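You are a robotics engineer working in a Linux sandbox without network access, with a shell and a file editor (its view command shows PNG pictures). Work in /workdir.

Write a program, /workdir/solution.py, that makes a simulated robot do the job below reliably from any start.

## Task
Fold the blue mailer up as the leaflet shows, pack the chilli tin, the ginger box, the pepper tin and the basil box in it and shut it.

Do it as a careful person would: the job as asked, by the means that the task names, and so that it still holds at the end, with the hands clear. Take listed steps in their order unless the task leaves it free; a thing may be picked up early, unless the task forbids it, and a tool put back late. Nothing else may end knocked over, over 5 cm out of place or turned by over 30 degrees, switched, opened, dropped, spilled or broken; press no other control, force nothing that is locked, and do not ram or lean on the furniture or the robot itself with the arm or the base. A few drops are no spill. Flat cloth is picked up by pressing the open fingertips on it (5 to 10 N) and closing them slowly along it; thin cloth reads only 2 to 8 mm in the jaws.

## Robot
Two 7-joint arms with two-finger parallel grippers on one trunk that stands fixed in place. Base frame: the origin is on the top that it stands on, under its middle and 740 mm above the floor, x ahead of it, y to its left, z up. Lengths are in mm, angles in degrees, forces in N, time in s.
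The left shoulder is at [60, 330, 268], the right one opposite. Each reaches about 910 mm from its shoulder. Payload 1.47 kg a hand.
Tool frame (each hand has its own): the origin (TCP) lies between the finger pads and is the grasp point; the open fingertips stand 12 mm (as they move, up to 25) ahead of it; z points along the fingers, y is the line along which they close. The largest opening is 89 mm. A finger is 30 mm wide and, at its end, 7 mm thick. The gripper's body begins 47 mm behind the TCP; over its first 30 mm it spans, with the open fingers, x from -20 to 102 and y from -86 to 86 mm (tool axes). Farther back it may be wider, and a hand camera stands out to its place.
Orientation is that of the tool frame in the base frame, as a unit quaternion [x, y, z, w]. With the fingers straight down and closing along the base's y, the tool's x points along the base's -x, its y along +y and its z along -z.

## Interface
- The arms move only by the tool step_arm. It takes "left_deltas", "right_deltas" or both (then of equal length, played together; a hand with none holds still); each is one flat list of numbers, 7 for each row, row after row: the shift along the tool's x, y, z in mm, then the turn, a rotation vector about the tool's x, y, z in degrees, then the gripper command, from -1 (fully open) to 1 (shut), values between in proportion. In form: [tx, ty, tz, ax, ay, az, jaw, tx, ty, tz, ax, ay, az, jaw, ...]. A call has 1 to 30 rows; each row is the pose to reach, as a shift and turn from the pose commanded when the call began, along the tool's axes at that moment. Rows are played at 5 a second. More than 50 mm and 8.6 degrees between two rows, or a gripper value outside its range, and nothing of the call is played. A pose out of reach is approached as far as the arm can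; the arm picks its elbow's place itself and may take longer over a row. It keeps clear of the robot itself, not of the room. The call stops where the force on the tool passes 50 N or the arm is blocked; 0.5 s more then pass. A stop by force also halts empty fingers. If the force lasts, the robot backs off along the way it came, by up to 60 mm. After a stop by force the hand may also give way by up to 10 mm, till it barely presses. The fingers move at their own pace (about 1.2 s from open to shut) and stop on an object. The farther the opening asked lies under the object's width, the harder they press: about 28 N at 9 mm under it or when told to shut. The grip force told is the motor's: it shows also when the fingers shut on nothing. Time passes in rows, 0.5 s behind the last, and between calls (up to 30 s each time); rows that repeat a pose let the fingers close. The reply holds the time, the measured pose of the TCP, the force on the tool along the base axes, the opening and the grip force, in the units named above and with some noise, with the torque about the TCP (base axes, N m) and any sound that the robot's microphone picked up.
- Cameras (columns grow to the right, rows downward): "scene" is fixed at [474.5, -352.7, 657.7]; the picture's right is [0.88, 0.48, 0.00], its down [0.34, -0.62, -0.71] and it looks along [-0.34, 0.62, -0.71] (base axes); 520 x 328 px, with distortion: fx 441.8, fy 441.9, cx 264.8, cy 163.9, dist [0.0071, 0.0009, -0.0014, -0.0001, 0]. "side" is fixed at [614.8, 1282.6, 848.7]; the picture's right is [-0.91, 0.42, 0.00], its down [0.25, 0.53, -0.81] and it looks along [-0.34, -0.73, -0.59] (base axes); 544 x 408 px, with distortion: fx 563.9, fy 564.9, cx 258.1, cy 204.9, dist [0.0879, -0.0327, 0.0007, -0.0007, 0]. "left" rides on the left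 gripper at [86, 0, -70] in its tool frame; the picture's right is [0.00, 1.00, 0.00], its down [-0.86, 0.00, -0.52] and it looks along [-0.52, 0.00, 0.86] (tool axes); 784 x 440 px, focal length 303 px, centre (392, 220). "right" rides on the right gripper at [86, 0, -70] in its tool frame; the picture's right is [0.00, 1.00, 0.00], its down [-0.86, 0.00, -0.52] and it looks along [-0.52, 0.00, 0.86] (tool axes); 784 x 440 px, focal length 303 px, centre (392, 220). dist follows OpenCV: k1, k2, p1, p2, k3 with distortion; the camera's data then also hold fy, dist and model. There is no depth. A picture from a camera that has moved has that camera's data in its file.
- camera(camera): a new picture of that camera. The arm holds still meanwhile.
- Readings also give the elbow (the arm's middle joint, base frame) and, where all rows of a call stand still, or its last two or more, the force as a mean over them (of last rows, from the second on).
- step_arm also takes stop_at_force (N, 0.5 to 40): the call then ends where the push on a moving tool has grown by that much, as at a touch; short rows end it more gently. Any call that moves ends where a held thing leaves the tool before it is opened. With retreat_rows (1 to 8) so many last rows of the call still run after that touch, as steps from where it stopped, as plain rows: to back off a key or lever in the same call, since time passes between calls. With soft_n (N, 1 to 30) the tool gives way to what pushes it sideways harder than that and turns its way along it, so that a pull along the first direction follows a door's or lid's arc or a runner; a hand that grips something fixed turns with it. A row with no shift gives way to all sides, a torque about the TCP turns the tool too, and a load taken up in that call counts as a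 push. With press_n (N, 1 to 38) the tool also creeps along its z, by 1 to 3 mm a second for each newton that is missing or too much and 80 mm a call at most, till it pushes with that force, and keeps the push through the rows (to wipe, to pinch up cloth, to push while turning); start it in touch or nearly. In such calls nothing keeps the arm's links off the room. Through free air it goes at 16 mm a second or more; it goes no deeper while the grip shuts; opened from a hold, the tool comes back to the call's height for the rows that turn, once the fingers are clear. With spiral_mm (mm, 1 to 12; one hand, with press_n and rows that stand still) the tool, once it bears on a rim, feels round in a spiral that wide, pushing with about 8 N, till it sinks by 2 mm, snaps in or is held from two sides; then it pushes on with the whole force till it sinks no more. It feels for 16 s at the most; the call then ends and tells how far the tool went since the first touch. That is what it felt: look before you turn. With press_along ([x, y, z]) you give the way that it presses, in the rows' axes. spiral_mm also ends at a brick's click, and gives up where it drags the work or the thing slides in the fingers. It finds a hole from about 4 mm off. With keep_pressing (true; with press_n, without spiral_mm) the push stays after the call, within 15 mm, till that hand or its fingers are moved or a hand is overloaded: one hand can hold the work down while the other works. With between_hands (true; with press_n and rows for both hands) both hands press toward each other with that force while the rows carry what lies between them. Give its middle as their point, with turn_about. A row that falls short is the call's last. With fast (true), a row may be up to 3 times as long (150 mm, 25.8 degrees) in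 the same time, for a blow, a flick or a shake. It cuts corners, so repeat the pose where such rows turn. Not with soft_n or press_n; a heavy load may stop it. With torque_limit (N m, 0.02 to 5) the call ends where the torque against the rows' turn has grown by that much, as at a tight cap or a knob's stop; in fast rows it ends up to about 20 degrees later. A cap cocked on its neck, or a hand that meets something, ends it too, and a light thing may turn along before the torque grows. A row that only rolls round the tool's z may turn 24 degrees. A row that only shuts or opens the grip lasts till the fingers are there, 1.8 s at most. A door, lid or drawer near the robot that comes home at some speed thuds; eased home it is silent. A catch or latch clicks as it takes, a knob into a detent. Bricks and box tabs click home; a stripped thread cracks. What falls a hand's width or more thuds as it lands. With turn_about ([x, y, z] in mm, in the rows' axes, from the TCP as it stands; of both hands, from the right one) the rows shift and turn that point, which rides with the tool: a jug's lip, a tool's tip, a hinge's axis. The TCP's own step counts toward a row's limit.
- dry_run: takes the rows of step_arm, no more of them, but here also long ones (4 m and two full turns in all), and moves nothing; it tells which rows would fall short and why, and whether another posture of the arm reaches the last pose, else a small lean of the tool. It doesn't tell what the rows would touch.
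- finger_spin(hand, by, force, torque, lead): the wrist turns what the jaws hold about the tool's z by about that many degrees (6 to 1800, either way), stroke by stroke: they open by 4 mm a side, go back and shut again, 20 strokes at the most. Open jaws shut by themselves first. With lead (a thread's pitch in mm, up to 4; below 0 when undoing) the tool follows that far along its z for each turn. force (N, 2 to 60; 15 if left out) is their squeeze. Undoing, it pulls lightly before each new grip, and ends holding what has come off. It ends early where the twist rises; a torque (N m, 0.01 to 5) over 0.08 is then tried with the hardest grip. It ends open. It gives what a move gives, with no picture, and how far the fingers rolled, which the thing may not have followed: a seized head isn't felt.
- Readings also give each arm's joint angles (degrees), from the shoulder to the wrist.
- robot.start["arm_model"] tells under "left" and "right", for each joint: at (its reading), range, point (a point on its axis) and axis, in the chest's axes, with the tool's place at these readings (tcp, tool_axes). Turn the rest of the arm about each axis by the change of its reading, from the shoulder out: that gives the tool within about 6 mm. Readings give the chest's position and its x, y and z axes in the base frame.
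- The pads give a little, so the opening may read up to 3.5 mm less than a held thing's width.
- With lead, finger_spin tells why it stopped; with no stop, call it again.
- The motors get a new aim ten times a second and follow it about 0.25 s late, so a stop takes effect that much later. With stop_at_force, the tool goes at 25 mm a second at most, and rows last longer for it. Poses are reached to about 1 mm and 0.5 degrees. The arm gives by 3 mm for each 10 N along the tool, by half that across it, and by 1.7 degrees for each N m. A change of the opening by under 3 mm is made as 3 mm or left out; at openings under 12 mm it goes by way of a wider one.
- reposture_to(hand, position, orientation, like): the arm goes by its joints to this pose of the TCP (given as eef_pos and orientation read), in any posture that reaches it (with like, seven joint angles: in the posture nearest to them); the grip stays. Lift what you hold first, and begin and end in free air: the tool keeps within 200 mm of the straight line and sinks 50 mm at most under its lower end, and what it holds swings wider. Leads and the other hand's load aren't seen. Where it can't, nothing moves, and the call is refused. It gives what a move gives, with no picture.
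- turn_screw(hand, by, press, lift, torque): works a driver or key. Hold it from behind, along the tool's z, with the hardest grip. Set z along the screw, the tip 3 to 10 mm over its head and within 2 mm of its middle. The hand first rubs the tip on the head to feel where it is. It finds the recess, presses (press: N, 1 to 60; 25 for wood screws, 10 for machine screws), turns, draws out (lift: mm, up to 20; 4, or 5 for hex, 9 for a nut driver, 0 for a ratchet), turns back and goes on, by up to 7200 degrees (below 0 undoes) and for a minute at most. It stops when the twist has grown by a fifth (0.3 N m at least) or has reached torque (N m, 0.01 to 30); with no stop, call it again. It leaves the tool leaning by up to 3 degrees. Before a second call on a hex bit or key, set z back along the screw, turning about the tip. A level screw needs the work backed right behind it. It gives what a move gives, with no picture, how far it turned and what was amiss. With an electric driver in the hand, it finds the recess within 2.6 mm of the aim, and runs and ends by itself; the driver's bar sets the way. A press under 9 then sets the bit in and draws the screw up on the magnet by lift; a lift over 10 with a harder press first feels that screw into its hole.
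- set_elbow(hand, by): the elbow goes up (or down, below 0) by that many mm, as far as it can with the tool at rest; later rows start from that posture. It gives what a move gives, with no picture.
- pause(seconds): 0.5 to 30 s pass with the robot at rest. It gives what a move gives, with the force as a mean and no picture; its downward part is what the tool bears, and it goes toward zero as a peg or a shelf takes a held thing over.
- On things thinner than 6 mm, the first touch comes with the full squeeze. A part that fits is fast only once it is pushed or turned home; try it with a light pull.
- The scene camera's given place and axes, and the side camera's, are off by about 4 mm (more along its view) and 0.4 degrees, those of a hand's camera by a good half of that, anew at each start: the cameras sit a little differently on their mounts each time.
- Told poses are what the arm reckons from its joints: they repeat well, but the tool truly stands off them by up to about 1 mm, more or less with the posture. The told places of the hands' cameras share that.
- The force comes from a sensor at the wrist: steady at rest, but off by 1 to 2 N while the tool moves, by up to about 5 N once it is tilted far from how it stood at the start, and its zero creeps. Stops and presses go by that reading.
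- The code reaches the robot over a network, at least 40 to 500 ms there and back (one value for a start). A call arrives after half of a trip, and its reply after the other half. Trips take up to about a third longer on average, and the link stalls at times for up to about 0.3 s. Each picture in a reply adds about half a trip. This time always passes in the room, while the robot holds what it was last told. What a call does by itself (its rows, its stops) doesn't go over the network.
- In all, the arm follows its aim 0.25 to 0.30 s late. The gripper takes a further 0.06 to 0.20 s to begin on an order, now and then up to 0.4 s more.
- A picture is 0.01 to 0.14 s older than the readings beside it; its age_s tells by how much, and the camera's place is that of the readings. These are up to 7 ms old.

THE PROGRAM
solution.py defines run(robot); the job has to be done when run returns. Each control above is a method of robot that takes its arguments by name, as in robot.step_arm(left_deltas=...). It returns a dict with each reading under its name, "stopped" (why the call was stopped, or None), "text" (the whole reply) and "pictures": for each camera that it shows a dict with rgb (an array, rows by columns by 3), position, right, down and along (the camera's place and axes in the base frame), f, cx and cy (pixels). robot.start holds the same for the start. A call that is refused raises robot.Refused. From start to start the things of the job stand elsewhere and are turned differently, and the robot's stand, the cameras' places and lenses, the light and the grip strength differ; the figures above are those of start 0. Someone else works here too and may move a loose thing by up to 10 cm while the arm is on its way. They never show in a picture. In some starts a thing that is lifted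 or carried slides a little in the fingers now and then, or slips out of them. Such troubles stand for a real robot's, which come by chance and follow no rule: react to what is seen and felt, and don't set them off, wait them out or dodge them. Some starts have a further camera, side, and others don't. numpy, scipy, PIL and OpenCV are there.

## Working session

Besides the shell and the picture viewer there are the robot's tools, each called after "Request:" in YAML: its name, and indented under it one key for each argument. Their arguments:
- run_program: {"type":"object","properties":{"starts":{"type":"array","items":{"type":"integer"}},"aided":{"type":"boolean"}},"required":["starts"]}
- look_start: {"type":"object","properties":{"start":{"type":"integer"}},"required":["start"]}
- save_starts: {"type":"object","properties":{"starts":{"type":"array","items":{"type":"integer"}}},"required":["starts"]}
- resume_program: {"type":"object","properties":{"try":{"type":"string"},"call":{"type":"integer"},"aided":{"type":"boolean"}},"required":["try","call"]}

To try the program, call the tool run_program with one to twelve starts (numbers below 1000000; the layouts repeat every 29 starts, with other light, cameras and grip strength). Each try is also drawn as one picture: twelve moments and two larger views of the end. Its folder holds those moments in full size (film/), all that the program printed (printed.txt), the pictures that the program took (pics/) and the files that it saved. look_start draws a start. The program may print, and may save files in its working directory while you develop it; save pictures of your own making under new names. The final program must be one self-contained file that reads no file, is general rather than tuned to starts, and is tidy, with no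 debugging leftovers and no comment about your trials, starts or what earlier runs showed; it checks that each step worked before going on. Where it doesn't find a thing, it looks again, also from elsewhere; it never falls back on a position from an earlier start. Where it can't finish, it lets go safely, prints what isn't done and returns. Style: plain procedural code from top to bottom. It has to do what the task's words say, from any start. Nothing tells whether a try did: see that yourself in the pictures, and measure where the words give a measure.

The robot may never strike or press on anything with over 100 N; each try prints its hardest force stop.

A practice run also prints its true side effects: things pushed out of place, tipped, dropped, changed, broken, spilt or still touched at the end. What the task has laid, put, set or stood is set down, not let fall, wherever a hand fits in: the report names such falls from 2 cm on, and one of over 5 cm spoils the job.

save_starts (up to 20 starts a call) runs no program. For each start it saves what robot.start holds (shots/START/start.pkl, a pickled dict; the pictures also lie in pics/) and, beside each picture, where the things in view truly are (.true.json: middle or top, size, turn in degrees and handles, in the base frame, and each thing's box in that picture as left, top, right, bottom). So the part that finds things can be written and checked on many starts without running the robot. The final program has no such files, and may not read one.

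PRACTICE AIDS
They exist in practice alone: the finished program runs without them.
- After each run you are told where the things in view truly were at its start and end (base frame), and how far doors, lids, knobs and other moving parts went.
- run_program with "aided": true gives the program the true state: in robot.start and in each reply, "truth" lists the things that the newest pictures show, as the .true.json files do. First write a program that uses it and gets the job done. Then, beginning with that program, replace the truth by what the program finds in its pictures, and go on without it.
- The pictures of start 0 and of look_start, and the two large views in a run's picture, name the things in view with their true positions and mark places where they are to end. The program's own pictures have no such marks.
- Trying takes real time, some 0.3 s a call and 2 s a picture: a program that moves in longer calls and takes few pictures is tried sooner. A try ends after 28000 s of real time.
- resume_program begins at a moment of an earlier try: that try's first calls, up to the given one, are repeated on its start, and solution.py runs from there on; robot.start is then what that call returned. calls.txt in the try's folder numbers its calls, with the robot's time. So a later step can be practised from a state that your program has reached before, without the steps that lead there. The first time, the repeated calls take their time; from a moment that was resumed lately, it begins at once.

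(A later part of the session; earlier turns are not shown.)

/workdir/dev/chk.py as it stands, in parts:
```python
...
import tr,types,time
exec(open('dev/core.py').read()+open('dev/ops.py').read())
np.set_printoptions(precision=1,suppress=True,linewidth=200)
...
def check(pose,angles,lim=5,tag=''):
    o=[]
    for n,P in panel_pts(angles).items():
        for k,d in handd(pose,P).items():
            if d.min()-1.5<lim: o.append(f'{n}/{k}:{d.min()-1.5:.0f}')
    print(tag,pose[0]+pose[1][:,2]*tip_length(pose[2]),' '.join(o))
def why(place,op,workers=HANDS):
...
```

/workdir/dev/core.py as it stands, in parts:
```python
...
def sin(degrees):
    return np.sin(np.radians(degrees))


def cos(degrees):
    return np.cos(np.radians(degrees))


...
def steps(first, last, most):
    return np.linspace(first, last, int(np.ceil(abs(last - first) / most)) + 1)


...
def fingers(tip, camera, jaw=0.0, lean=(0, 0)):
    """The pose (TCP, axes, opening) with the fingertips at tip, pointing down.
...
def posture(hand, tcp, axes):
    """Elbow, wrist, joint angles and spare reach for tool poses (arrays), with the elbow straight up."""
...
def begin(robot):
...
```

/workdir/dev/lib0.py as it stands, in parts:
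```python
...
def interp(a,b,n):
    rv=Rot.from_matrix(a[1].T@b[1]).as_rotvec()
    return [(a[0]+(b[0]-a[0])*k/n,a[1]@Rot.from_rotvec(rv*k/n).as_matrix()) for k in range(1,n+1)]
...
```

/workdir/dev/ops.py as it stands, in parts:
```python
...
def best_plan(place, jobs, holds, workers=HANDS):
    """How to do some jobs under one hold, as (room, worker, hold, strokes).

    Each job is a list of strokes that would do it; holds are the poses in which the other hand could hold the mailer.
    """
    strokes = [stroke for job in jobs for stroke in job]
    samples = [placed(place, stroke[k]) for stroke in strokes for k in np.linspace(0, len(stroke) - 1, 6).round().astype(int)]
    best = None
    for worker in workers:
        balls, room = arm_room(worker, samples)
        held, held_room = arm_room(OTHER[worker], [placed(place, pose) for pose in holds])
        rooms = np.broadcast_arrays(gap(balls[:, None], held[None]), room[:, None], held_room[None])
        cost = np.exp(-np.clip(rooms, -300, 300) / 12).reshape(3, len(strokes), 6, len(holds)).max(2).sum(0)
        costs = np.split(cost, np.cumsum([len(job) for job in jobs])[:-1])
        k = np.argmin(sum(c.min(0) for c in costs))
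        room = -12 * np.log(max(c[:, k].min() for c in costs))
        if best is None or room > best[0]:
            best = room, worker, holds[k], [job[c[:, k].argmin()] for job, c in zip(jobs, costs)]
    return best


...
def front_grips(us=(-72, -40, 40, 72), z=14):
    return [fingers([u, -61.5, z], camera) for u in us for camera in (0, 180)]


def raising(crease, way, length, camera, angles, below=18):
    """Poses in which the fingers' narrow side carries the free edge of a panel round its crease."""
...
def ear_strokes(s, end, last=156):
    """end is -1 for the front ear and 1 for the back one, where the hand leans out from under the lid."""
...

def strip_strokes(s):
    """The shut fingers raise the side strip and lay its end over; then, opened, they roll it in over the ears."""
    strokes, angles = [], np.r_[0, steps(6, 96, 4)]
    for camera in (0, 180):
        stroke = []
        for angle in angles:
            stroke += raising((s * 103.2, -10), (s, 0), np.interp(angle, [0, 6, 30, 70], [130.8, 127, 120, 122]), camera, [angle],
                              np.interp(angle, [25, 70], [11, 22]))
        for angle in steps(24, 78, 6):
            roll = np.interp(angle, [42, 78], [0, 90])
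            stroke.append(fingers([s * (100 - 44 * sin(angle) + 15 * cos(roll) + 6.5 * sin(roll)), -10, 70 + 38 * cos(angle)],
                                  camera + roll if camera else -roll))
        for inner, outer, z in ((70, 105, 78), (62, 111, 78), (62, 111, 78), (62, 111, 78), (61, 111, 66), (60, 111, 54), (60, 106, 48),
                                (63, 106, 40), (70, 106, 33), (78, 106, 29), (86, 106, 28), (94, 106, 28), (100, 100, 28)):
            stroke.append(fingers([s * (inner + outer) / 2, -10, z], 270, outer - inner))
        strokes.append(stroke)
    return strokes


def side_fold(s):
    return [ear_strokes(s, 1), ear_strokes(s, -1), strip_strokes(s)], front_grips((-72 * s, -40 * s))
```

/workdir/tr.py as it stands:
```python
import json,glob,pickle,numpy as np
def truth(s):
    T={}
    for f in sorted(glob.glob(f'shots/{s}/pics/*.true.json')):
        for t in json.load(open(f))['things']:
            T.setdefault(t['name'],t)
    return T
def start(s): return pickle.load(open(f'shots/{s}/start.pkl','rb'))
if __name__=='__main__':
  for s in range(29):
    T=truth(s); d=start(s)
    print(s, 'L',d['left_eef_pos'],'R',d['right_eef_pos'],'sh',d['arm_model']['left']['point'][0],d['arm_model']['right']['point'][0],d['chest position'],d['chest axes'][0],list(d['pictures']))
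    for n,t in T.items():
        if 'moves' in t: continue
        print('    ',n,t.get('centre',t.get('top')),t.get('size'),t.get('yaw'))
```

```bash
cd /workdir; python - <<'E'
s=open('dev/ops.py').read()
a=s.index('def strip_strokes')
s=s[:a]+'''def strip_strokes(s):
    """The shut fingers raise the side strip and lay its end over."""
    strokes = []
    for camera in (0, 180):
        stroke = []
        for angle in np.r_[0, steps(6, 96, 5)]:
            stroke += raising((s * 103.2, -10), (s, 0), np.interp(angle, [0, 6, 30, 70], [130.8, 127, 120, 122]), camera, [angle],
                              np.interp(angle, [25, 70], [11, 22]))
        strokes.append(stroke + [fingers([s * (115 - 44 * sin(a)), -10, 70 + 38 * cos(a)], camera) for a in steps(24, 84, 12)])
    return strokes


def roll_strokes(s):
    """The inner finger rolls the raised strip in over the ears, the outer one keeps the outer wall upright."""
    tips = [(190, 88), (150, 90), (110, 100)] + [(109 - 47 * sin(a), 70 + 38 * cos(a)) for a in steps(24, 78, 11)]
    tips = [(u, u + 49, z) for u, z in tips] + [(61, 110, 66), (60, 109, 54), (60, 106, 48), (63, 106, 40), (70, 106, 33),
                                                (78, 106, 29), (86, 106, 28), (94, 106, 28), (100, 100, 28)]
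    return [[fingers([s * (inner + outer) / 2, -14, z], 270, outer - inner) for inner, outer, z in tips]]


def brace_strokes(s):
    """The rear fingertip draws a back ear down, and with it the back wall up; the front finger backs the front wall."""
    strokes = []
    for camera in (0, 180):
        stroke = []
        for angle, radius, lean, jaw in ((70, 76, -5, 88), (70, 70, -5, 88), (70, 67, -5, 88), (71, 65, -5, 88), (75, 65, -5, 88),
                                         (79, 65, -6, 88), (83, 65, -7, 88), (84, 65, -2, 88), (85, 65, 3, 88), (86, 65, 8, 88),
                                         (89, 65, 8, 84), (92, 65.5, 8, 79), (95, 66, 8, 75), (96, 66, 8, 71)):
            corner = np.array([s * 100, 61.5 + radius * cos(angle + 38.4), 1.5 + radius * sin(angle + 38.4)])
            stroke.append(fingers(corner - (jaw / 2 + 6.5) * np.array([0, cos(lean), sin(lean)]), camera, jaw, (0, -lean)))
        strokes.append(stroke)
    return strokes


def side_fold(s):
    return [ear_strokes(s, 1), ear_strokes(s, -1), strip_strokes(s)], front_grips((-72 * s, -40 * s))
'''
s=s.replace('''        held, held_room =''','''        roll = posture(worker, *(np.array([pose[k] for pose in samples]) for k in (0, 1)))[2][:, 6].reshape(-1, 6)
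        room = room - 200 * np.repeat(abs(np.diff(roll)).max(1) > 180, 6)
        held, held_room =''')
open('dev/ops.py','w').write(s)
E
cat > dev/c3.py <<'E'
exec(open('dev/chk.py').read())
begin(types.SimpleNamespace(start=tr.start(2)))
for place in ((330,-50,-90),(330,0,-90),(330,50,-90)):
    print(place,why(place,([brace_strokes(-1)],front_grips((72,40)))))
    print(why(place,([roll_strokes(1)],[b[-1] for b in brace_strokes(-1)])))
    print(why(place,([strip_strokes(-1),roll_strokes(-1)],[roll_strokes(1)[0][-1]])))
A={'front':90,'left front ear':87,'left back ear':82,'right front ear':87,'right back ear':82,'right outer':51,'right top':35,'right inner':12,'lid':2}
for p,b in zip(brace_strokes(-1)[1],(71,71,71,71,75,79,83,84,85,86,89,92,92,92)): check(p,dict(A,back=b),8)
print()
for g in front_grips((72,40)): check(g,dict(A,back=71),12)
check(roll_strokes(1)[0][0],dict(A,back=92),12);check(roll_strokes(1)[0][-6],dict(A,back=92),12)
E
python dev/c3.py
```

```text
(330, -50, -90) 22 l hold [ 72.  -61.5] 0{}
      st [-100.   -11.6] 180 {} gap 48 [12, 8, 8]
7 r hold [-100.   -28.9] 180{}
      st [214.5 -14. ] -90 {'j7': 9, 'j2': 19} gap 56 [8, 2, 8]
20 l hold [100. -14.] -90{}
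      st [-249.  -10.] 180 {} gap 57 [25, 8, 6]
      st [-214.5  -14. ] -90 {} gap 57 [10, 3, 4]
(330, 0, -90) 23 l hold [ 72.  -61.5] 0{}
      st [-100.   -11.6] 180 {} gap 48 [12, 8, 8]
15 r hold [-100.   -28.9] 180{}
      st [214.5 -14. ] -90 {'j7': 19} gap 56 [8, 2, 8]
16 l hold [100. -14.] -90{}
      st [-249.  -10.] 180 {} gap 57 [25, 8, 6]
      st [-214.5  -14. ] -90 {'j7': 19} gap 57 [10, 3, 4]
(330, 50, -90) 20 l hold [ 72.  -61.5] 0{}
      st [-100.   -11.6] 180 {} gap 48 [12, 8, 8]
20 r hold [-100.   -28.9] 180{}
      st [214.5 -14. ] -90 {} gap 56 [8, 2, 8]
8 l hold [100. -14.] -90{}
      st [-249.  -10.] 180 {'j4': 21, 'col': 18} gap 57 [25, 8, 6]
      st [-214.5  -14. ] -90 {'j7': 9, 'j2': 19} gap 57 [10, 3, 4]
 [-100.   -12.8   78. ] left back ear/tip:7
 [-100.   -10.9   72.3] left back ear/tip:1
 [-100.   -10.    69.5] left back ear/tip:-2 left back ear/finger:5
 [-100.   -10.4   67.2] front/tip:6 left back ear/tip:-3 left back ear/finger:3
 [-100.   -14.6   65.6] front/tip:4 left front ear/tip:6 left back ear/tip:-3 left back ear/finger:3
 [-100.   -18.6   64.5] front/tip:4 lid/link:7 left front ear/tip:6 left back ear/tip:-3 left back ear/finger:2 left wing/link:7
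 [-100.   -22.5   63.1] front/tip:5 lid/link:0 left front ear/tip:6 left back ear/tip:-3 left back ear/finger:1 left wing/link:0
 [-100.   -23.8   58.1] front/tip:5 front/finger:6 lid/link:6 left front ear/tip:5 left front ear/finger:7 left back ear/tip:-3 left back ear/finger:2 left wing/link:6
 [-100.   -24.7   53.1] front/tip:6 front/finger:6 left front ear/tip:6 left front ear/finger:6 left back ear/tip:-3 left back ear/finger:2
 [-100.   -25.2   48.1] front/tip:6 front/finger:7 left front ear/tip:6 left front ear/finger:7 left back ear/tip:-3 left back ear/finger:3
 [-100.   -26.    46.4] front/tip:5 front/finger:6 left front ear/tip:5 left front ear/finger:6 left back ear/tip:-3 left back ear/finger:2
 [-100.   -26.5   45. ] front/tip:3 front/finger:4 lid/link:8 left front ear/tip:3 left front ear/finger:4 left back ear/tip:-2 left back ear/finger:2 left wing/link:8
 [-100.   -27.4   43.3] front/tip:2 front/finger:3 left front ear/tip:2 left front ear/finger:3 left back ear/tip:-3 left back ear/finger:2
 [-100.   -26.3   42.8] front/tip:-1 front/finger:-0 left front ear/tip:-1 left front ear/finger:-0 left back ear/tip:-3 left back ear/finger:2

 [ 72.  -61.5  14. ] floor/tip:11 front/tip:-2 front/finger:-2 front/link:2 right front ear/tip:12 right front ear/finger:11 right inner/cam:9
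 [ 72.  -61.5  14. ] floor/tip:11 front/tip:-2 front/finger:-2 front/link:2 right front ear/tip:12 right front ear/finger:11 right inner/bbox:5
 [ 40.  -61.5  14. ] floor/tip:11 front/tip:-2 front/finger:-2 front/link:2 right inner/cam:-16
 [ 40.  -61.5  14. ] floor/tip:11 front/tip:-2 front/finger:-2 front/link:2
 [214.5 -14.   88. ] 
 [ 84.5 -14.   40. ] lid/bbox:6 flap/bbox:6 right front ear/tip:2 right front ear/finger:2 right back ear/tip:2 right back ear/finger:4 right wing/bbox:7 right inner/link:-6 right inner/body:-3
```

```bash
cd /workdir && cat dev/core.py
```

```text
"""Fold the blue mailer, pack the four spices in it and shut it."""
import cv2
import numpy as np
from scipy.spatial.transform import Rotation

HANDS = ('left', 'right')
OTHER = {'left': 'right', 'right': 'left'}
UP = np.array([0.0, 0.0, 1.0])
OPEN = 88.8
S = {}


class Failed(Exception):
    """A step that could not be done."""


# ---------------------------------------------------------------- geometry

def unit(v):
    v = np.asarray(v, float)
    return v / np.maximum(np.linalg.norm(v, axis=-1, keepdims=True), 1e-9)


def sin(degrees):
    return np.sin(np.radians(degrees))


def cos(degrees):
    return np.cos(np.radians(degrees))


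def heading(v):
    return np.degrees(np.arctan2(v[..., 1], v[..., 0]))


def wrap(degrees):
    return (degrees + 180) % 360 - 180


def turn(axis, degrees):
    return cv2.Rodrigues(unit(axis) * np.radians(degrees))[0]


def steps(first, last, most):
    return np.linspace(first, last, int(np.ceil(abs(last - first) / most)) + 1)


def to_world(place, points):
    """Points in the mailer's frame, given its place (x, y, yaw), in the base frame."""
    return np.asarray(points, float) @ turn(UP, place[2]).T + [place[0], place[1], 0]


def to_mailer(place, points):
    return (np.asarray(points, float) - [place[0], place[1], 0]) @ turn(UP, place[2])


def placed(place, pose):
    return to_world(place, pose[0]), turn(UP, place[2]) @ pose[1], pose[2]


def tip_length(jaw):
    """How far the fingertips stand ahead of the TCP."""
    return np.interp(jaw, [0, 10, 20, 35, 50, 65, 78, OPEN], [25.0, 25.8, 26.2, 25.3, 23.8, 21.1, 16.9, 13.1])


def fingers(tip, camera, jaw=0.0, lean=(0, 0)):
    """The pose (TCP, axes, opening) with the fingertips at tip, pointing down.

    camera is the heading of the hand's camera; lean tilts the wrist by that many degrees along x and y.
    """
    axes = turn([-lean[1], lean[0], 0], np.hypot(*lean)) @ turn(UP, camera) @ np.diag([1.0, -1.0, -1.0])
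    return np.asarray(tip, float) - tip_length(jaw) * axes[:, 2], axes, jaw


def touching(point, toward, camera, lean=(0, 0)):
    """The pose whose shut fingers reach point with the narrow side that faces toward."""
    tcp, axes, jaw = fingers(point, camera, 0.0, lean)
    return tcp - 15 * np.sign(axes[:, 0] @ toward) * axes[:, 0], axes, jaw


def shifted(pose, by, jaw=None):
    return pose[0] + by, pose[1], pose[2] if jaw is None else jaw


def at_height(pose, z):
    return shifted(pose, UP * (z - pose[0][2]))


# ---------------------------------------------------------------- the blank
# The mailer's frame: origin in the middle of its floor, u to its right, v toward the lid.
# Each panel: its parent, a point of its crease, the way it extends, and its outline when flat.

PANELS = {
    'floor': (None, (0, 0), (0, 1), [(-103.2, -61.5), (103.2, -61.5), (103.2, 61.5), (-103.2, 61.5)]),
    'front': ('floor', (0, -61.5), (0, -1), [(-100, -61.5), (-100, -124), (-10.5, -124), (-7.4, -116.6), (0, -113.5),
                                             (7.4, -116.6), (10.5, -124), (100, -124), (100, -61.5)]),
    'back': ('floor', (0, 61.5), (0, 1), [(100, 61.5), (100, 124.4), (-100, 124.4), (-100, 61.5)]),
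    'lid': ('back', (0, 124.4), (0, 1), [(92, 124.4), (92, 244), (-92, 244), (-92, 124.4)]),
    'flap': ('lid', (0, 244), (0, 1), [(87, 244), (87, 282), (81, 295), (68, 300.5), (-68, 300.5), (-81, 295),
                                       (-87, 282), (-87, 244)]),
}
SIDES = {1: 'right', -1: 'left'}
EAR = [(100, 65), (153, 65), (156.5, 68), (156.5, 106.5), (132, 120), (100, 122)]
WING = [(92, 128), (100, 128), (110, 134), (124, 147), (136, 163), (145.5, 177), (145.5, 218), (92, 237)]
for _s, _side in SIDES.items():
    for _name, _parent, _outline in (
            ('front ear', 'front', [(u, -v) for u, v in EAR[::-1]]),
            ('back ear', 'back', EAR),
            ('wing', 'lid', WING),
            ('outer', 'floor', [(103.2, -62.5), (166.4, -62.5), (166.4, 62.5), (103.2, 62.5)]),
            ('top', _side + ' outer', [(166.4, -59), (173.1, -59), (173.1, 59), (166.4, 59)]),
            ('inner', _side + ' top', [(173.1, -58.5), (234, -55.5), (234, 55.5), (173.1, 58.5)])):
        PANELS[_side + ' ' + _name] = (_parent, (_s * _outline[0][0], 0), (_s, 0), [(_s * u, v) for u, v in _outline][::_s])


def grid_on(outline):
    """Points some 25 mm apart that cover a flat panel."""
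    low, high = np.min(outline, 0), np.max(outline, 0)
    return np.array([(u, v, 1.5) for u in steps(low[0], high[0], 25) for v in steps(low[1], high[1], 25)
                     if cv2.pointPolygonTest(np.float32(outline), (u, v), True) > -8])


GRIDS = {name: grid_on(panel[3]) for name, panel in PANELS.items()}


def panel_frames(angles):
    """For each panel the turn and shift that carry its flat points to their folded places."""
    frames = {None: (np.eye(3), np.zeros(3))}
    for name, (parent, crease, way, _) in PANELS.items():
        fold = turn([way[1], -way[0], 0], angles.get(name, 0.0))
        pivot = np.array([crease[0], crease[1], 1.5])
        axes, shift = frames[parent]
        frames[name] = axes @ fold, shift + axes @ (pivot - fold @ pivot)
    return frames


def on_panel(angles, name, u, v, z=1.5):
    axes, shift = panel_frames(angles)[name]
    return axes @ [u, v, z] + shift


# ---------------------------------------------------------------- the arms

UPPER_ARM, FOREARM, FOREARM_KINK, WRIST_BEHIND, WRIST_ASIDE = 297.7, 351.2, 12.75, 246.7, 76.0
# Balls (x, y, z, radius) that cover the hand, in its tool frame, and the stand's pole, in the base frame.
HAND_BALLS = np.array([[0, 7, 8, 17], [0, -7, 8, 17], [0, 30, -42, 23], [0, -30, -42, 23], [2, 21, -72, 34],
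                       [2, -21, -72, 34], [0, 15, -115, 39], [0, -15, -115, 39], [-38, 0, -100, 26], [94, 0, -80, 25],
                       [60, 0, -108, 18], [0, 0, -165, 50], [0, 0, -215, 48], [0, 0, -255, 50]], float)
POLE_BALLS = np.array([[0, 0, 20, 55], [35, 0, 90, 45], [-30, 0, 100, 55], [-90, 0, 90, 45], [-40, 0, 190, 40],
                       [-55, 0, 260, 40], [-70, 0, 330, 40], [-85, 0, 400, 40], [-100, 0, 470, 40], [-115, 0, 540, 40]], float)


def posture(hand, tcp, axes):
    """Elbow, wrist, joint angles and spare reach for tool poses (arrays), with the elbow straight up."""
    shoulder, z = S['shoulder'][hand], axes[..., 2]
    aside = unit((shoulder - tcp + WRIST_BEHIND * z) * [1, 1, 0])
    for _ in range(8):
        wrist = tcp - WRIST_BEHIND * z + WRIST_ASIDE * aside
        line = wrist - shoulder
        span, out = np.linalg.norm(line, axis=-1), unit(line * [1, 1, 0])
        d = np.clip(span, 60, UPPER_ARM + FOREARM - 0.1)
        slope = np.degrees(np.arcsin(line[..., 2] / span))
        rise = slope + np.degrees(np.arccos((d * d + UPPER_ARM ** 2 - FOREARM ** 2) / (2 * d * UPPER_ARM)))
        dip = slope - np.degrees(np.arccos((d * d + FOREARM ** 2 - UPPER_ARM ** 2) / (2 * d * FOREARM))) - FOREARM_KINK
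        forearm = out * cos(dip)[..., None] + UP * sin(dip)[..., None]
        toward = forearm + 0.5 * out
        aside = unit(0.4 * aside + unit(z * np.sum(toward * z, -1, keepdims=True) - toward))
    elbow = shoulder + UPPER_ARM * (out * cos(rise)[..., None] + UP * sin(rise)[..., None])
    plane, pitch_axis = np.cross(UP, out), np.cross(z, aside)
    twist = np.degrees(np.arctan2(np.sum(np.cross(plane, pitch_axis) * forearm, -1), np.sum(plane * pitch_axis, -1)))
    roll = np.degrees(np.arctan2(np.sum(aside * axes[..., 1], -1), -np.sum(aside * axes[..., 0], -1)))
    pitch = np.degrees(np.arctan2(-np.sum(forearm * aside, -1), np.sum(forearm * z, -1)))
    way = -1 if hand == 'left' else 1
    joints = np.stack([way * heading(out), 79.85 - rise, 0 * rise, 10.15 + rise - dip, way * twist,
                       pitch, way * roll], -1)
    return elbow, wrist, joints, UPPER_ARM + FOREARM - span


def gap(balls, others):
    """The least distance between two sets of balls."""
    a, b = balls[..., :, None, :], others[..., None, :, :]
    return (np.sqrt(sum((a[..., k] - b[..., k]) ** 2 for k in range(3))) - a[..., 3] - b[..., 3]).min((-1, -2))


def arm_room(hand, poses):
    """For poses in the base frame: balls that cover hand and forearm, and the room (mm) that the arm has left."""
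    tcp, axes, jaw = (np.array([pose[k] for pose in poses], float) for k in range(3))
    elbow, wrist, joints, reach = posture(hand, tcp, axes)
    local = np.repeat(HAND_BALLS[None], len(poses), 0)
    local[:, :4, 1] += jaw[:, None] * [0.5, -0.5, 0.4, -0.4]
    local[..., :3] = np.einsum('nij,nbj->nbi', axes, local[..., :3]) + tcp[:, None]
    forearm = wrist[:, None] + (elbow - wrist)[:, None] * np.array([0, 0.22, 0.45, 0.7, 1.0])[:, None]
    balls = np.concatenate([local, np.dstack([forearm, np.full(forearm.shape[:2], 68.0)])], 1).astype(np.float32)
    room = np.min([reach - 15, 2 * (joints[:, 5] + 15), 2 * (150 - joints[:, 5]), 3 * (178 - joints[:, 3]),
                   175 - abs(joints[:, 6]), 160 - abs(joints[:, 0]), 135 - abs(joints[:, 4]), 3 * (joints[:, 1] + 38),
                   gap(balls[:, :-3], S['columns'][hand]), gap(balls, S['obstacles'])], 0)
    return balls, room


# ---------------------------------------------------------------- moving

def begin(robot):
    S.clear()
    S.update(robot=robot, reply=robot.start, aim={}, hold=dict.fromkeys(HANDS), angles={}, shoulder={}, obstacles=POLE_BALLS)
    for hand in HANDS:
        S['shoulder'][hand] = np.add(robot.start['chest position'], robot.start['arm_model'][hand]['point'][0])
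        S['aim'][hand] = measured(hand)
    S['columns'] = {hand: np.array([[p[0], p[1], z, 68 if own == hand or z < 200 else 105]
                                    for own, p in S['shoulder'].items() for z in (20, 80, 140, 210, 280)]) for hand in HANDS}


def measured(hand):
    reply = S['reply']
    return (np.array(reply[hand + '_eef_pos'], float), Rotation.from_quat(reply[hand + '_orientation']).as_matrix(),
            reply[hand + '_opening'])


def force(hand):
    return np.array(S['reply'][hand + '_contact_force'], float)


def resync(hand):
    """In free air, take the measured pose for the commanded one where the two have come apart."""
    (tcp, axes, jaw), (true_tcp, true_axes, _) = S['aim'][hand], measured(hand)
    if np.linalg.norm(true_tcp - tcp) > 1.4:
        tcp = true_tcp
    if np.degrees(Rotation.from_matrix(axes.T @ true_axes).magnitude()) > 0.7:
        axes = true_axes
    S['aim'][hand] = tcp, axes, jaw


def between(a, b, mm, degrees):
    """Poses from a (left out) to b in even steps."""
    spin = Rotation.from_matrix(a[1].T @ b[1]).as_rotvec()
    count = max(1, int(np.ceil(max(np.linalg.norm(b[0] - a[0]) / mm, np.degrees(np.linalg.norm(spin)) / degrees))))
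    return [(a[0] + (b[0] - a[0]) * k / count, a[1] @ cv2.Rodrigues(spin * k / count)[0], b[2]) for k in range(1, count + 1)]


def move(hand, poses, mm=45, degrees=8, **options):
    """Move a hand through poses of the base frame. Returns why it was stopped, or None."""
    path = []
    for pose in poses:
        path += between(path[-1] if path else S['aim'][hand], pose, mm, degrees)
    for first in range(0, len(path), 30):
        tcp, axes, _ = S['aim'][hand]
        rows = [np.r_[axes.T @ (p - tcp), np.degrees(Rotation.from_matrix(axes.T @ r).as_rotvec()),
                      np.clip(1 - 2 * jaw / OPEN, -1, 1)] for p, r, jaw in path[first:first + 30]]
        S['reply'] = S['robot'].step_arm(**{hand + '_deltas': np.ravel(rows).tolist()}, **options)
        stopped, played = S['reply']['stopped'], [S['aim'][hand]] + path[first:first + 30]
        S['aim'][hand] = played[-1]
        if stopped:
            now = measured(hand)
            line = [pose for a, b in zip(played, played[1:]) for pose in between(a, b, 0.3, 0.5)]
            nearest = min(line, key=lambda pose: np.linalg.norm(pose[0] - now[0]) + 30 * np.linalg.norm(pose[1] - now[1]))
            S['aim'][hand] = nearest if "row's line" in stopped else now[:2] + nearest[2:]
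            return stopped
    return None


def move_free(hand, pose, mm=45):
    """Go straight to a pose, going on where a call ends because the fingers left the card."""
    for _ in range(3):
        stopped = move(hand, [pose], mm)
        if not stopped or 'held thing' not in stopped:
            break
    return stopped


def polar(hand, pose):
    """A pose as radius, bearing and height about the shoulder, lean, and roll from straight outward."""
    line, axes = pose[0] - S['shoulder'][hand], pose[1]
    lean = unit(np.cross(-UP, axes[:, 2])) * np.arccos(np.clip(-axes[2, 2], -1, 1))
    roll = wrap(heading(cv2.Rodrigues(-lean)[0] @ axes[:, 0]) - heading(line))
    return np.array([np.hypot(line[0], line[1]), heading(line), line[2], lean[0], lean[1], roll])


def from_polar(hand, q, jaw):
    axes = cv2.Rodrigues(np.array([q[3], q[4], 0.0]))[0] @ turn(UP, q[1] + q[5]) @ np.diag([1.0, -1.0, -1.0])
    return S['shoulder'][hand] + turn(UP, q[1]) @ [q[0], 0, q[2]], axes, jaw


def arc(hand, start, end, mm):
    """Poses round the shoulder from start to end, which keep the wrist within its roll range."""
    a, b = polar(hand, start), polar(hand, end)
    change = abs(b - a)
    length = np.linalg.norm([change[0], np.radians(change[1]) * max(a[0], b[0]), change[2]])
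    count = int(max(length / mm, (abs(b[1] + b[5] - a[1] - a[5]) + np.degrees(change[3] + change[4])) / 18)) + 1
    return [from_polar(hand, a + (b - a) * k / count, end[2]) for k in range(1, count + 1)]
```

```bash
cd /workdir && cat dev/ops.py
```

```text
def mailer_balls():
    frames = panel_frames(S['angles'])
    points = np.vstack([GRIDS[name] @ frames[name][0].T + frames[name][1] for name in PANELS])
    return np.c_[to_world(S['place'], points), np.full(len(points), 8.0)]


def path_room(hand, poses, things=None):
    """The room that a hand's arm has on its way through poses, beside the other arm and some more things."""
    balls, room = arm_room(hand, poses)
    other = arm_room(OTHER[hand], [S['aim'][OTHER[hand]]])[0]
    return min(gap(balls, other).min(), room.min() + 20, 99 if things is None else gap(balls[:, :-4], things).min())


def route(hand, start, end):
    """The lowest way round the shoulder from over one pose to over another: its spare room and its stops."""
    wanted = min(20, path_room(hand, [start]) - 3, max(-20, path_room(hand, [end]) - 3))
    mailer, best = mailer_balls(), None
    for _, height, aside, out in sorted((height + 4 * abs(aside) + out + 100 * bool(aside or out), height, aside, out)
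                                        for height in (80, 125, 170, 230, 295) for aside in (0, 20, -20, 45, -45) for out in (0, 90)):
        above, over = (at_height(pose, max(height, pose[0][2])) for pose in (start, end))
        away = np.array([out, aside, 0, 0, 0, 0])
        stops = [above] + [from_polar(hand, polar(hand, pose) + away, end[2]) for pose in (above, over) if away.any()] + [over]
        room = path_room(hand, [p for first, last in zip(stops, stops[1:]) for p in arc(hand, first, last, 40)], mailer) - wanted
        if best is None or room > best[0] + 3:
            best = room, stops
        if best[0] >= -3:
            break
    return best


def swing(hand, pose):
    """Go to a raised pose by the joints, which brings the elbow straight up again. Tells whether it went."""
    try:
        S['reply'] = S['robot'].reposture_to(hand=hand, position=pose[0].tolist(), like=posture(hand, *pose[:2])[2].tolist(),
                                             orientation=Rotation.from_matrix(pose[1]).as_quat().tolist())
    except S['robot'].Refused as refusal:
        print('   refused', refusal)  # DEV
        return False
    S['aim'][hand] = (measured(hand) if S['reply']['stopped'] else pose)[:2] + S['aim'][hand][2:]
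    return not S['reply']['stopped']


def hurry(hand, poses):
    stopped = move(hand, poses, 140, 25, fast=True) if poses else None
    if stopped:
        raise Failed('the %s arm was stopped on its way: %s' % (hand, stopped))


def travel(hand, pose):
    """Take a hand over everything to a pose of the base frame; the other hand makes way unless it holds something."""
    resync(hand)
    start = S['aim'][hand]
    room, stops = route(hand, start, pose)
    if not S['hold'][OTHER[hand]] and (room < -3 or path_room(hand, [pose]) < 10):
        park(OTHER[hand])
        room, stops = route(hand, start, pose)
    if room < -3 or len(stops) > 2: print('   route', round(room), [p[0] for p in stops])  # DEV
    up = between(start, stops[0], 90, 8) + stops[:1] if stops[0][0][2] > start[0][2] + 1 else []
    change = abs(polar(hand, pose) - polar(hand, start))
    if abs(S['reply'][hand + '_joint angles'][2]) + change[1] / 2 + change[5] / 4 > 30:
        hurry(hand, up[:-1])
        up = []
        while len(stops) > 1 and swing(hand, stops[1]):
            stops = stops[1:]
    across = [p for first, last in zip(stops, stops[1:]) for p in arc(hand, first, last, 80)]
    hurry(hand, up + across + across[-1:] + between(stops[-1], pose, 60, 8))


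def park(hand):
    """Take a hand up and out to its own side."""
    q, side = polar(hand, S['aim'][hand]), 1 if hand == 'left' else -1
    hold, S['hold'][OTHER[hand]] = S['hold'][OTHER[hand]], 'waiting'
    if side * q[1] < 0:
        travel(hand, from_polar(hand, [360, side * 5, 170 - S['shoulder'][hand][2], 0, 0, np.clip(q[5], -130, 130)], S['aim'][hand][2]))
    S['hold'][OTHER[hand]] = hold


def rise(hand, height):
    resync(hand)
    hurry(hand, between(S['aim'][hand], at_height(S['aim'][hand], height), 90, 8))


# ---------------------------------------------------------------- two hands at the mailer

def best_plan(place, jobs, holds, workers=HANDS):
    """How to do some jobs under one hold, as (room, worker, hold, strokes).

    Each job is a list of strokes that would do it; holds are the poses in which the other hand could hold the mailer.
    """
    strokes = [stroke for job in jobs for stroke in job]
    samples = [placed(place, stroke[k]) for stroke in strokes for k in np.linspace(0, len(stroke) - 1, 6).round().astype(int)]
    best = None
    for worker in workers:
        balls, room = arm_room(worker, samples)
        roll = posture(worker, *(np.array([pose[k] for pose in samples]) for k in (0, 1)))[2][:, 6].reshape(-1, 6)
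        room = room - 200 * np.repeat(abs(np.diff(roll)).max(1) > 180, 6)
        held, held_room = arm_room(OTHER[worker], [placed(place, pose) for pose in holds])
        rooms = np.broadcast_arrays(gap(balls[:, None], held[None]), room[:, None], held_room[None])
        cost = np.exp(-np.clip(rooms, -300, 300) / 12).reshape(3, len(strokes), 6, len(holds)).max(2).sum(0)
        costs = np.split(cost, np.cumsum([len(job) for job in jobs])[:-1])
        k = np.argmin(sum(c.min(0) for c in costs))
        room = -12 * np.log(max(c[:, k].min() for c in costs))
        if best is None or room > best[0]:
            best = room, worker, holds[k], [job[c[:, k].argmin()] for job, c in zip(jobs, costs)]
    return best


def reach(hand, pose):
    """Bring a hand down to a pose of the mailer's frame from straight above."""
    travel(hand, placed(S['place'], pose))


def follow(hand, poses, mm=8, degrees=4, **options):
    return move(hand, [placed(S['place'], pose) for pose in poses], mm, degrees, **options)


def here(hand):
    """The measured pose of a hand in the mailer's frame."""
    tcp, axes, _ = measured(hand)
    return to_mailer(S['place'], tcp), turn(UP, -S['place'][2]) @ axes, S['aim'][hand][2]


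def aimed(hand):
    """The commanded pose of a hand in the mailer's frame."""
    tcp, axes, jaw = S['aim'][hand]
    return to_mailer(S['place'], tcp), turn(UP, -S['place'][2]) @ axes, jaw


def dwell(seconds=4):
    """Let a crease set."""
    S['reply'] = S['robot'].pause(seconds=seconds)


def press_down(hand, pose, newtons=22, **options):
    """Pin the card to the table with the fingertips."""
    reach(hand, shifted(pose, 25 * UP))
    resync(hand)
    follow(hand, [shifted(pose, 3 * UP)], 8)
    move(hand, [S['aim'][hand]] * 5, press_n=newtons, press_along=(-S['aim'][hand][1][2]).tolist(), **options)
    S['hold'][hand] = 'press'


def spread(grip, jaw):
    """A grip on the front wall, opened outward: the inner finger stays near the wall's foot."""
    return shifted(grip, [0, min(0, 8 - jaw / 2), tip_length(jaw) - tip_length(0)], jaw)


def pinch(hand, grip):
    """Take the front wall; the outer finger sets it upright."""
    wide = 24 + 62.5 * cos(S['angles']['front'] - 6)
    reach(hand, shifted(spread(grip, wide), 62 * UP))
    resync(hand)
    set_jaw(hand, wide)
    follow(hand, [spread(grip, wide)] + [spread(grip, jaw) for jaw in steps(wide, 0, 9)], 15)
    for _ in range(4):
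        if measured(hand)[2] > 4.5:
            move(hand, [S['aim'][hand]] * 3)
    S['hold'][hand] = 'pinch'


def set_jaw(hand, jaw):
    """Open or shut empty fingers and wait for them."""
    for _ in range(3):
        if abs(measured(hand)[2] - jaw) > 3:
            move(hand, [shifted(S['aim'][hand], 0, jaw)])


def let_go(hand):
    if S['hold'][hand] == 'press':
        move_free(hand, shifted(S['aim'][hand], 22 * UP), 12)
    elif S['hold'][hand] == 'pinch':
        grip = aimed(hand)
        follow(hand, [spread(grip, jaw) for jaw in (16, 30, 45, 60, 72, 72)], 15)
        set_jaw(hand, 72)
    S['hold'][hand] = None


def floor_holds(us, vs, cameras=(0, 90, 180, 270)):
    return [fingers([u, v, 3], camera) for u in us for v in vs for camera in cameras]


def front_grips(us=(-72, -40, 40, 72), z=14):
    return [fingers([u, -61.5, z], camera) for u in us for camera in (0, 180)]


def raising(crease, way, length, camera, angles, below=18):
    """Poses in which the fingers' narrow side carries the free edge of a panel round its crease."""
    way, poses = np.array([way[0], way[1], 0.0]), []
    for angle, radius in np.broadcast(angles, length):
        along, out = way * cos(angle) + UP * sin(angle), way * sin(angle) - UP * cos(angle)
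        point = np.array([crease[0], crease[1], 1.5]) + 1.5 * out + radius * along - below * (UP if angle < 90 else along)
        poses.append(touching([point[0], point[1], max(point[2], 1)], -way, camera))
    return poses


def lift_edge(hand, edge, way, newtons, last):
    """Get a flat panel off the table: push on its cut edge, carry it up by friction and let the crease set a little."""
    way = np.array([way[0], way[1], 0.0])
    beside = shifted(edge, 6 * way)
    reach(hand, shifted(beside, 20 * UP))
    resync(hand)
    set_jaw(hand, 0)
    follow(hand, [shifted(beside, z * UP) for z in np.r_[14, 8, 4, steps(2, -7, 1.5)]], stop_at_force=3)
    start = shifted(aimed(hand), -3 * way)
    follow(hand, [start] * 6 + [shifted(start, 62.5 * (way * (cos(a) - 1) + UP * sin(a))) for a in steps(0, last, last / 18)],
           press_n=newtons, press_along=(-edge[1].T @ way).tolist())
    look('bite', (hand,))  # DEV
    dwell(1.5)
    follow(hand, [shifted(aimed(hand), (62.5 * (1 - cos(last)) + 0.7 * newtons + 8) * way)], 12)
    resync(hand)
    look('rel', (hand,))  # DEV
    return [at_height(beside, aimed(hand)[0][2]), beside]


def front_lift():
    angles = np.r_[0, steps(18, 112, 6)]
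    strokes = [raising((u, -61.5), (0, -1), np.interp(angles, [0, 18, 78], [62.5, 58.5, 62.5]), camera, angles)
               for u in (-25, 25) for camera in (90, 270)]
    return [strokes], floor_holds((-45, 0, 45), (44,))


def back_crease(grips):
    strokes = [[shifted(grip, [0, 123 * (1 - cos(a)), 123 * sin(a)], 0.0) for a in steps(0, 72, 6)] for grip in grips]
    return [strokes], floor_holds((-80, -40, 0, 40, 80), (103,), (0, 90, 180))


def back_fold(last=147):
    strokes = [raising((u, 61.5), (0, 1), 239, camera, steps(22, last, 6), 30) for u in (-50, 0, 50) for camera in (90, 270)]
    return [strokes], floor_holds((214,), (0,), (0,)) + floor_holds((-214,), (0,), (180,))


def ear_strokes(s, end, last=156):
    """end is -1 for the front ear and 1 for the back one, where the hand leans out from under the lid."""
    strokes = []
    for camera in [90 - 90 * s] + ([270 + 45 * s, 270] if end < 0 else []):
        stroke, axes = [], turn(UP, camera)
        for angle in steps(0, last, 8):
            along, out = np.array([s * cos(angle), -end * sin(angle), 0]), np.array([s * sin(angle), end * cos(angle), 0])
            lean = (s * np.interp(angle, [65, 115], [30, 0]), -np.interp(angle, [20, 90, 146], [0, 10, 18])) if end > 0 else (0, 0)
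            corner = axes @ ([15, 12, 0] * np.tanh((4 * out + along * (angle < 20)) @ axes))
            stroke.append(fingers([s * 100, end * 62.5 + 1, 22] + 41 * along + 1.5 * out + corner, camera, 0.0, lean))
        lead = [[s * 35, 32, 0], [0, 25, 0]] if end > 0 else [[0, -14, 0]]
        strokes.append([shifted(stroke[0], by) for by in lead] + stroke)
    return strokes


def strip_strokes(s):
    """The shut fingers raise the side strip and lay its end over."""
    strokes = []
    for camera in (0, 180):
        stroke = []
        for angle in np.r_[0, steps(6, 96, 5)]:
            stroke += raising((s * 103.2, -10), (s, 0), np.interp(angle, [0, 6, 30, 70], [130.8, 127, 120, 122]), camera, [angle],
                              np.interp(angle, [25, 70], [11, 22]))
        strokes.append(stroke + [fingers([s * (115 - 44 * sin(a)), -10, 70 + 38 * cos(a)], camera) for a in steps(24, 84, 12)])
    return strokes


def roll_strokes(s):
    """The inner finger rolls the raised strip in over the ears, the outer one keeps the outer wall upright."""
    tips = [(190, 88), (150, 90), (110, 100)] + [(109 - 47 * sin(a), 70 + 38 * cos(a)) for a in steps(24, 78, 11)]
    tips = [(u, u + 49, z) for u, z in tips] + [(61, 110, 66), (60, 109, 54), (60, 106, 48), (63, 106, 40), (70, 106, 33),
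                                                (78, 106, 29), (86, 106, 28), (94, 106, 28), (100, 100, 28)]
    return [[fingers([s * (inner + outer) / 2, -14, z], 270, outer - inner) for inner, outer, z in tips]]


def brace_strokes(s):
    """The rear fingertip draws a back ear down, and with it the back wall up; the front finger backs the front wall."""
    strokes = []
    for camera in (0, 180):
        stroke = []
        for angle, radius, lean, jaw in ((70, 76, -5, 88), (70, 70, -5, 88), (70, 67, -5, 88), (71, 65, -5, 88), (75, 65, -5, 88),
                                         (79, 65, -6, 88), (83, 65, -7, 88), (84, 65, -2, 88), (85, 65, 3, 88), (86, 65, 8, 88),
                                         (89, 65, 8, 84), (92, 65.5, 8, 79), (95, 66, 8, 75), (96, 66, 8, 71)):
            corner = np.array([s * 100, 61.5 + radius * cos(angle + 38.4), 1.5 + radius * sin(angle + 38.4)])
            stroke.append(fingers(corner - (jaw / 2 + 6.5) * np.array([0, cos(lean), sin(lean)]), camera, jaw, (0, -lean)))
        strokes.append(stroke)
    return strokes


def side_fold(s):
    return [ear_strokes(s, 1), ear_strokes(s, -1), strip_strokes(s)], front_grips((-72 * s, -40 * s))
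```

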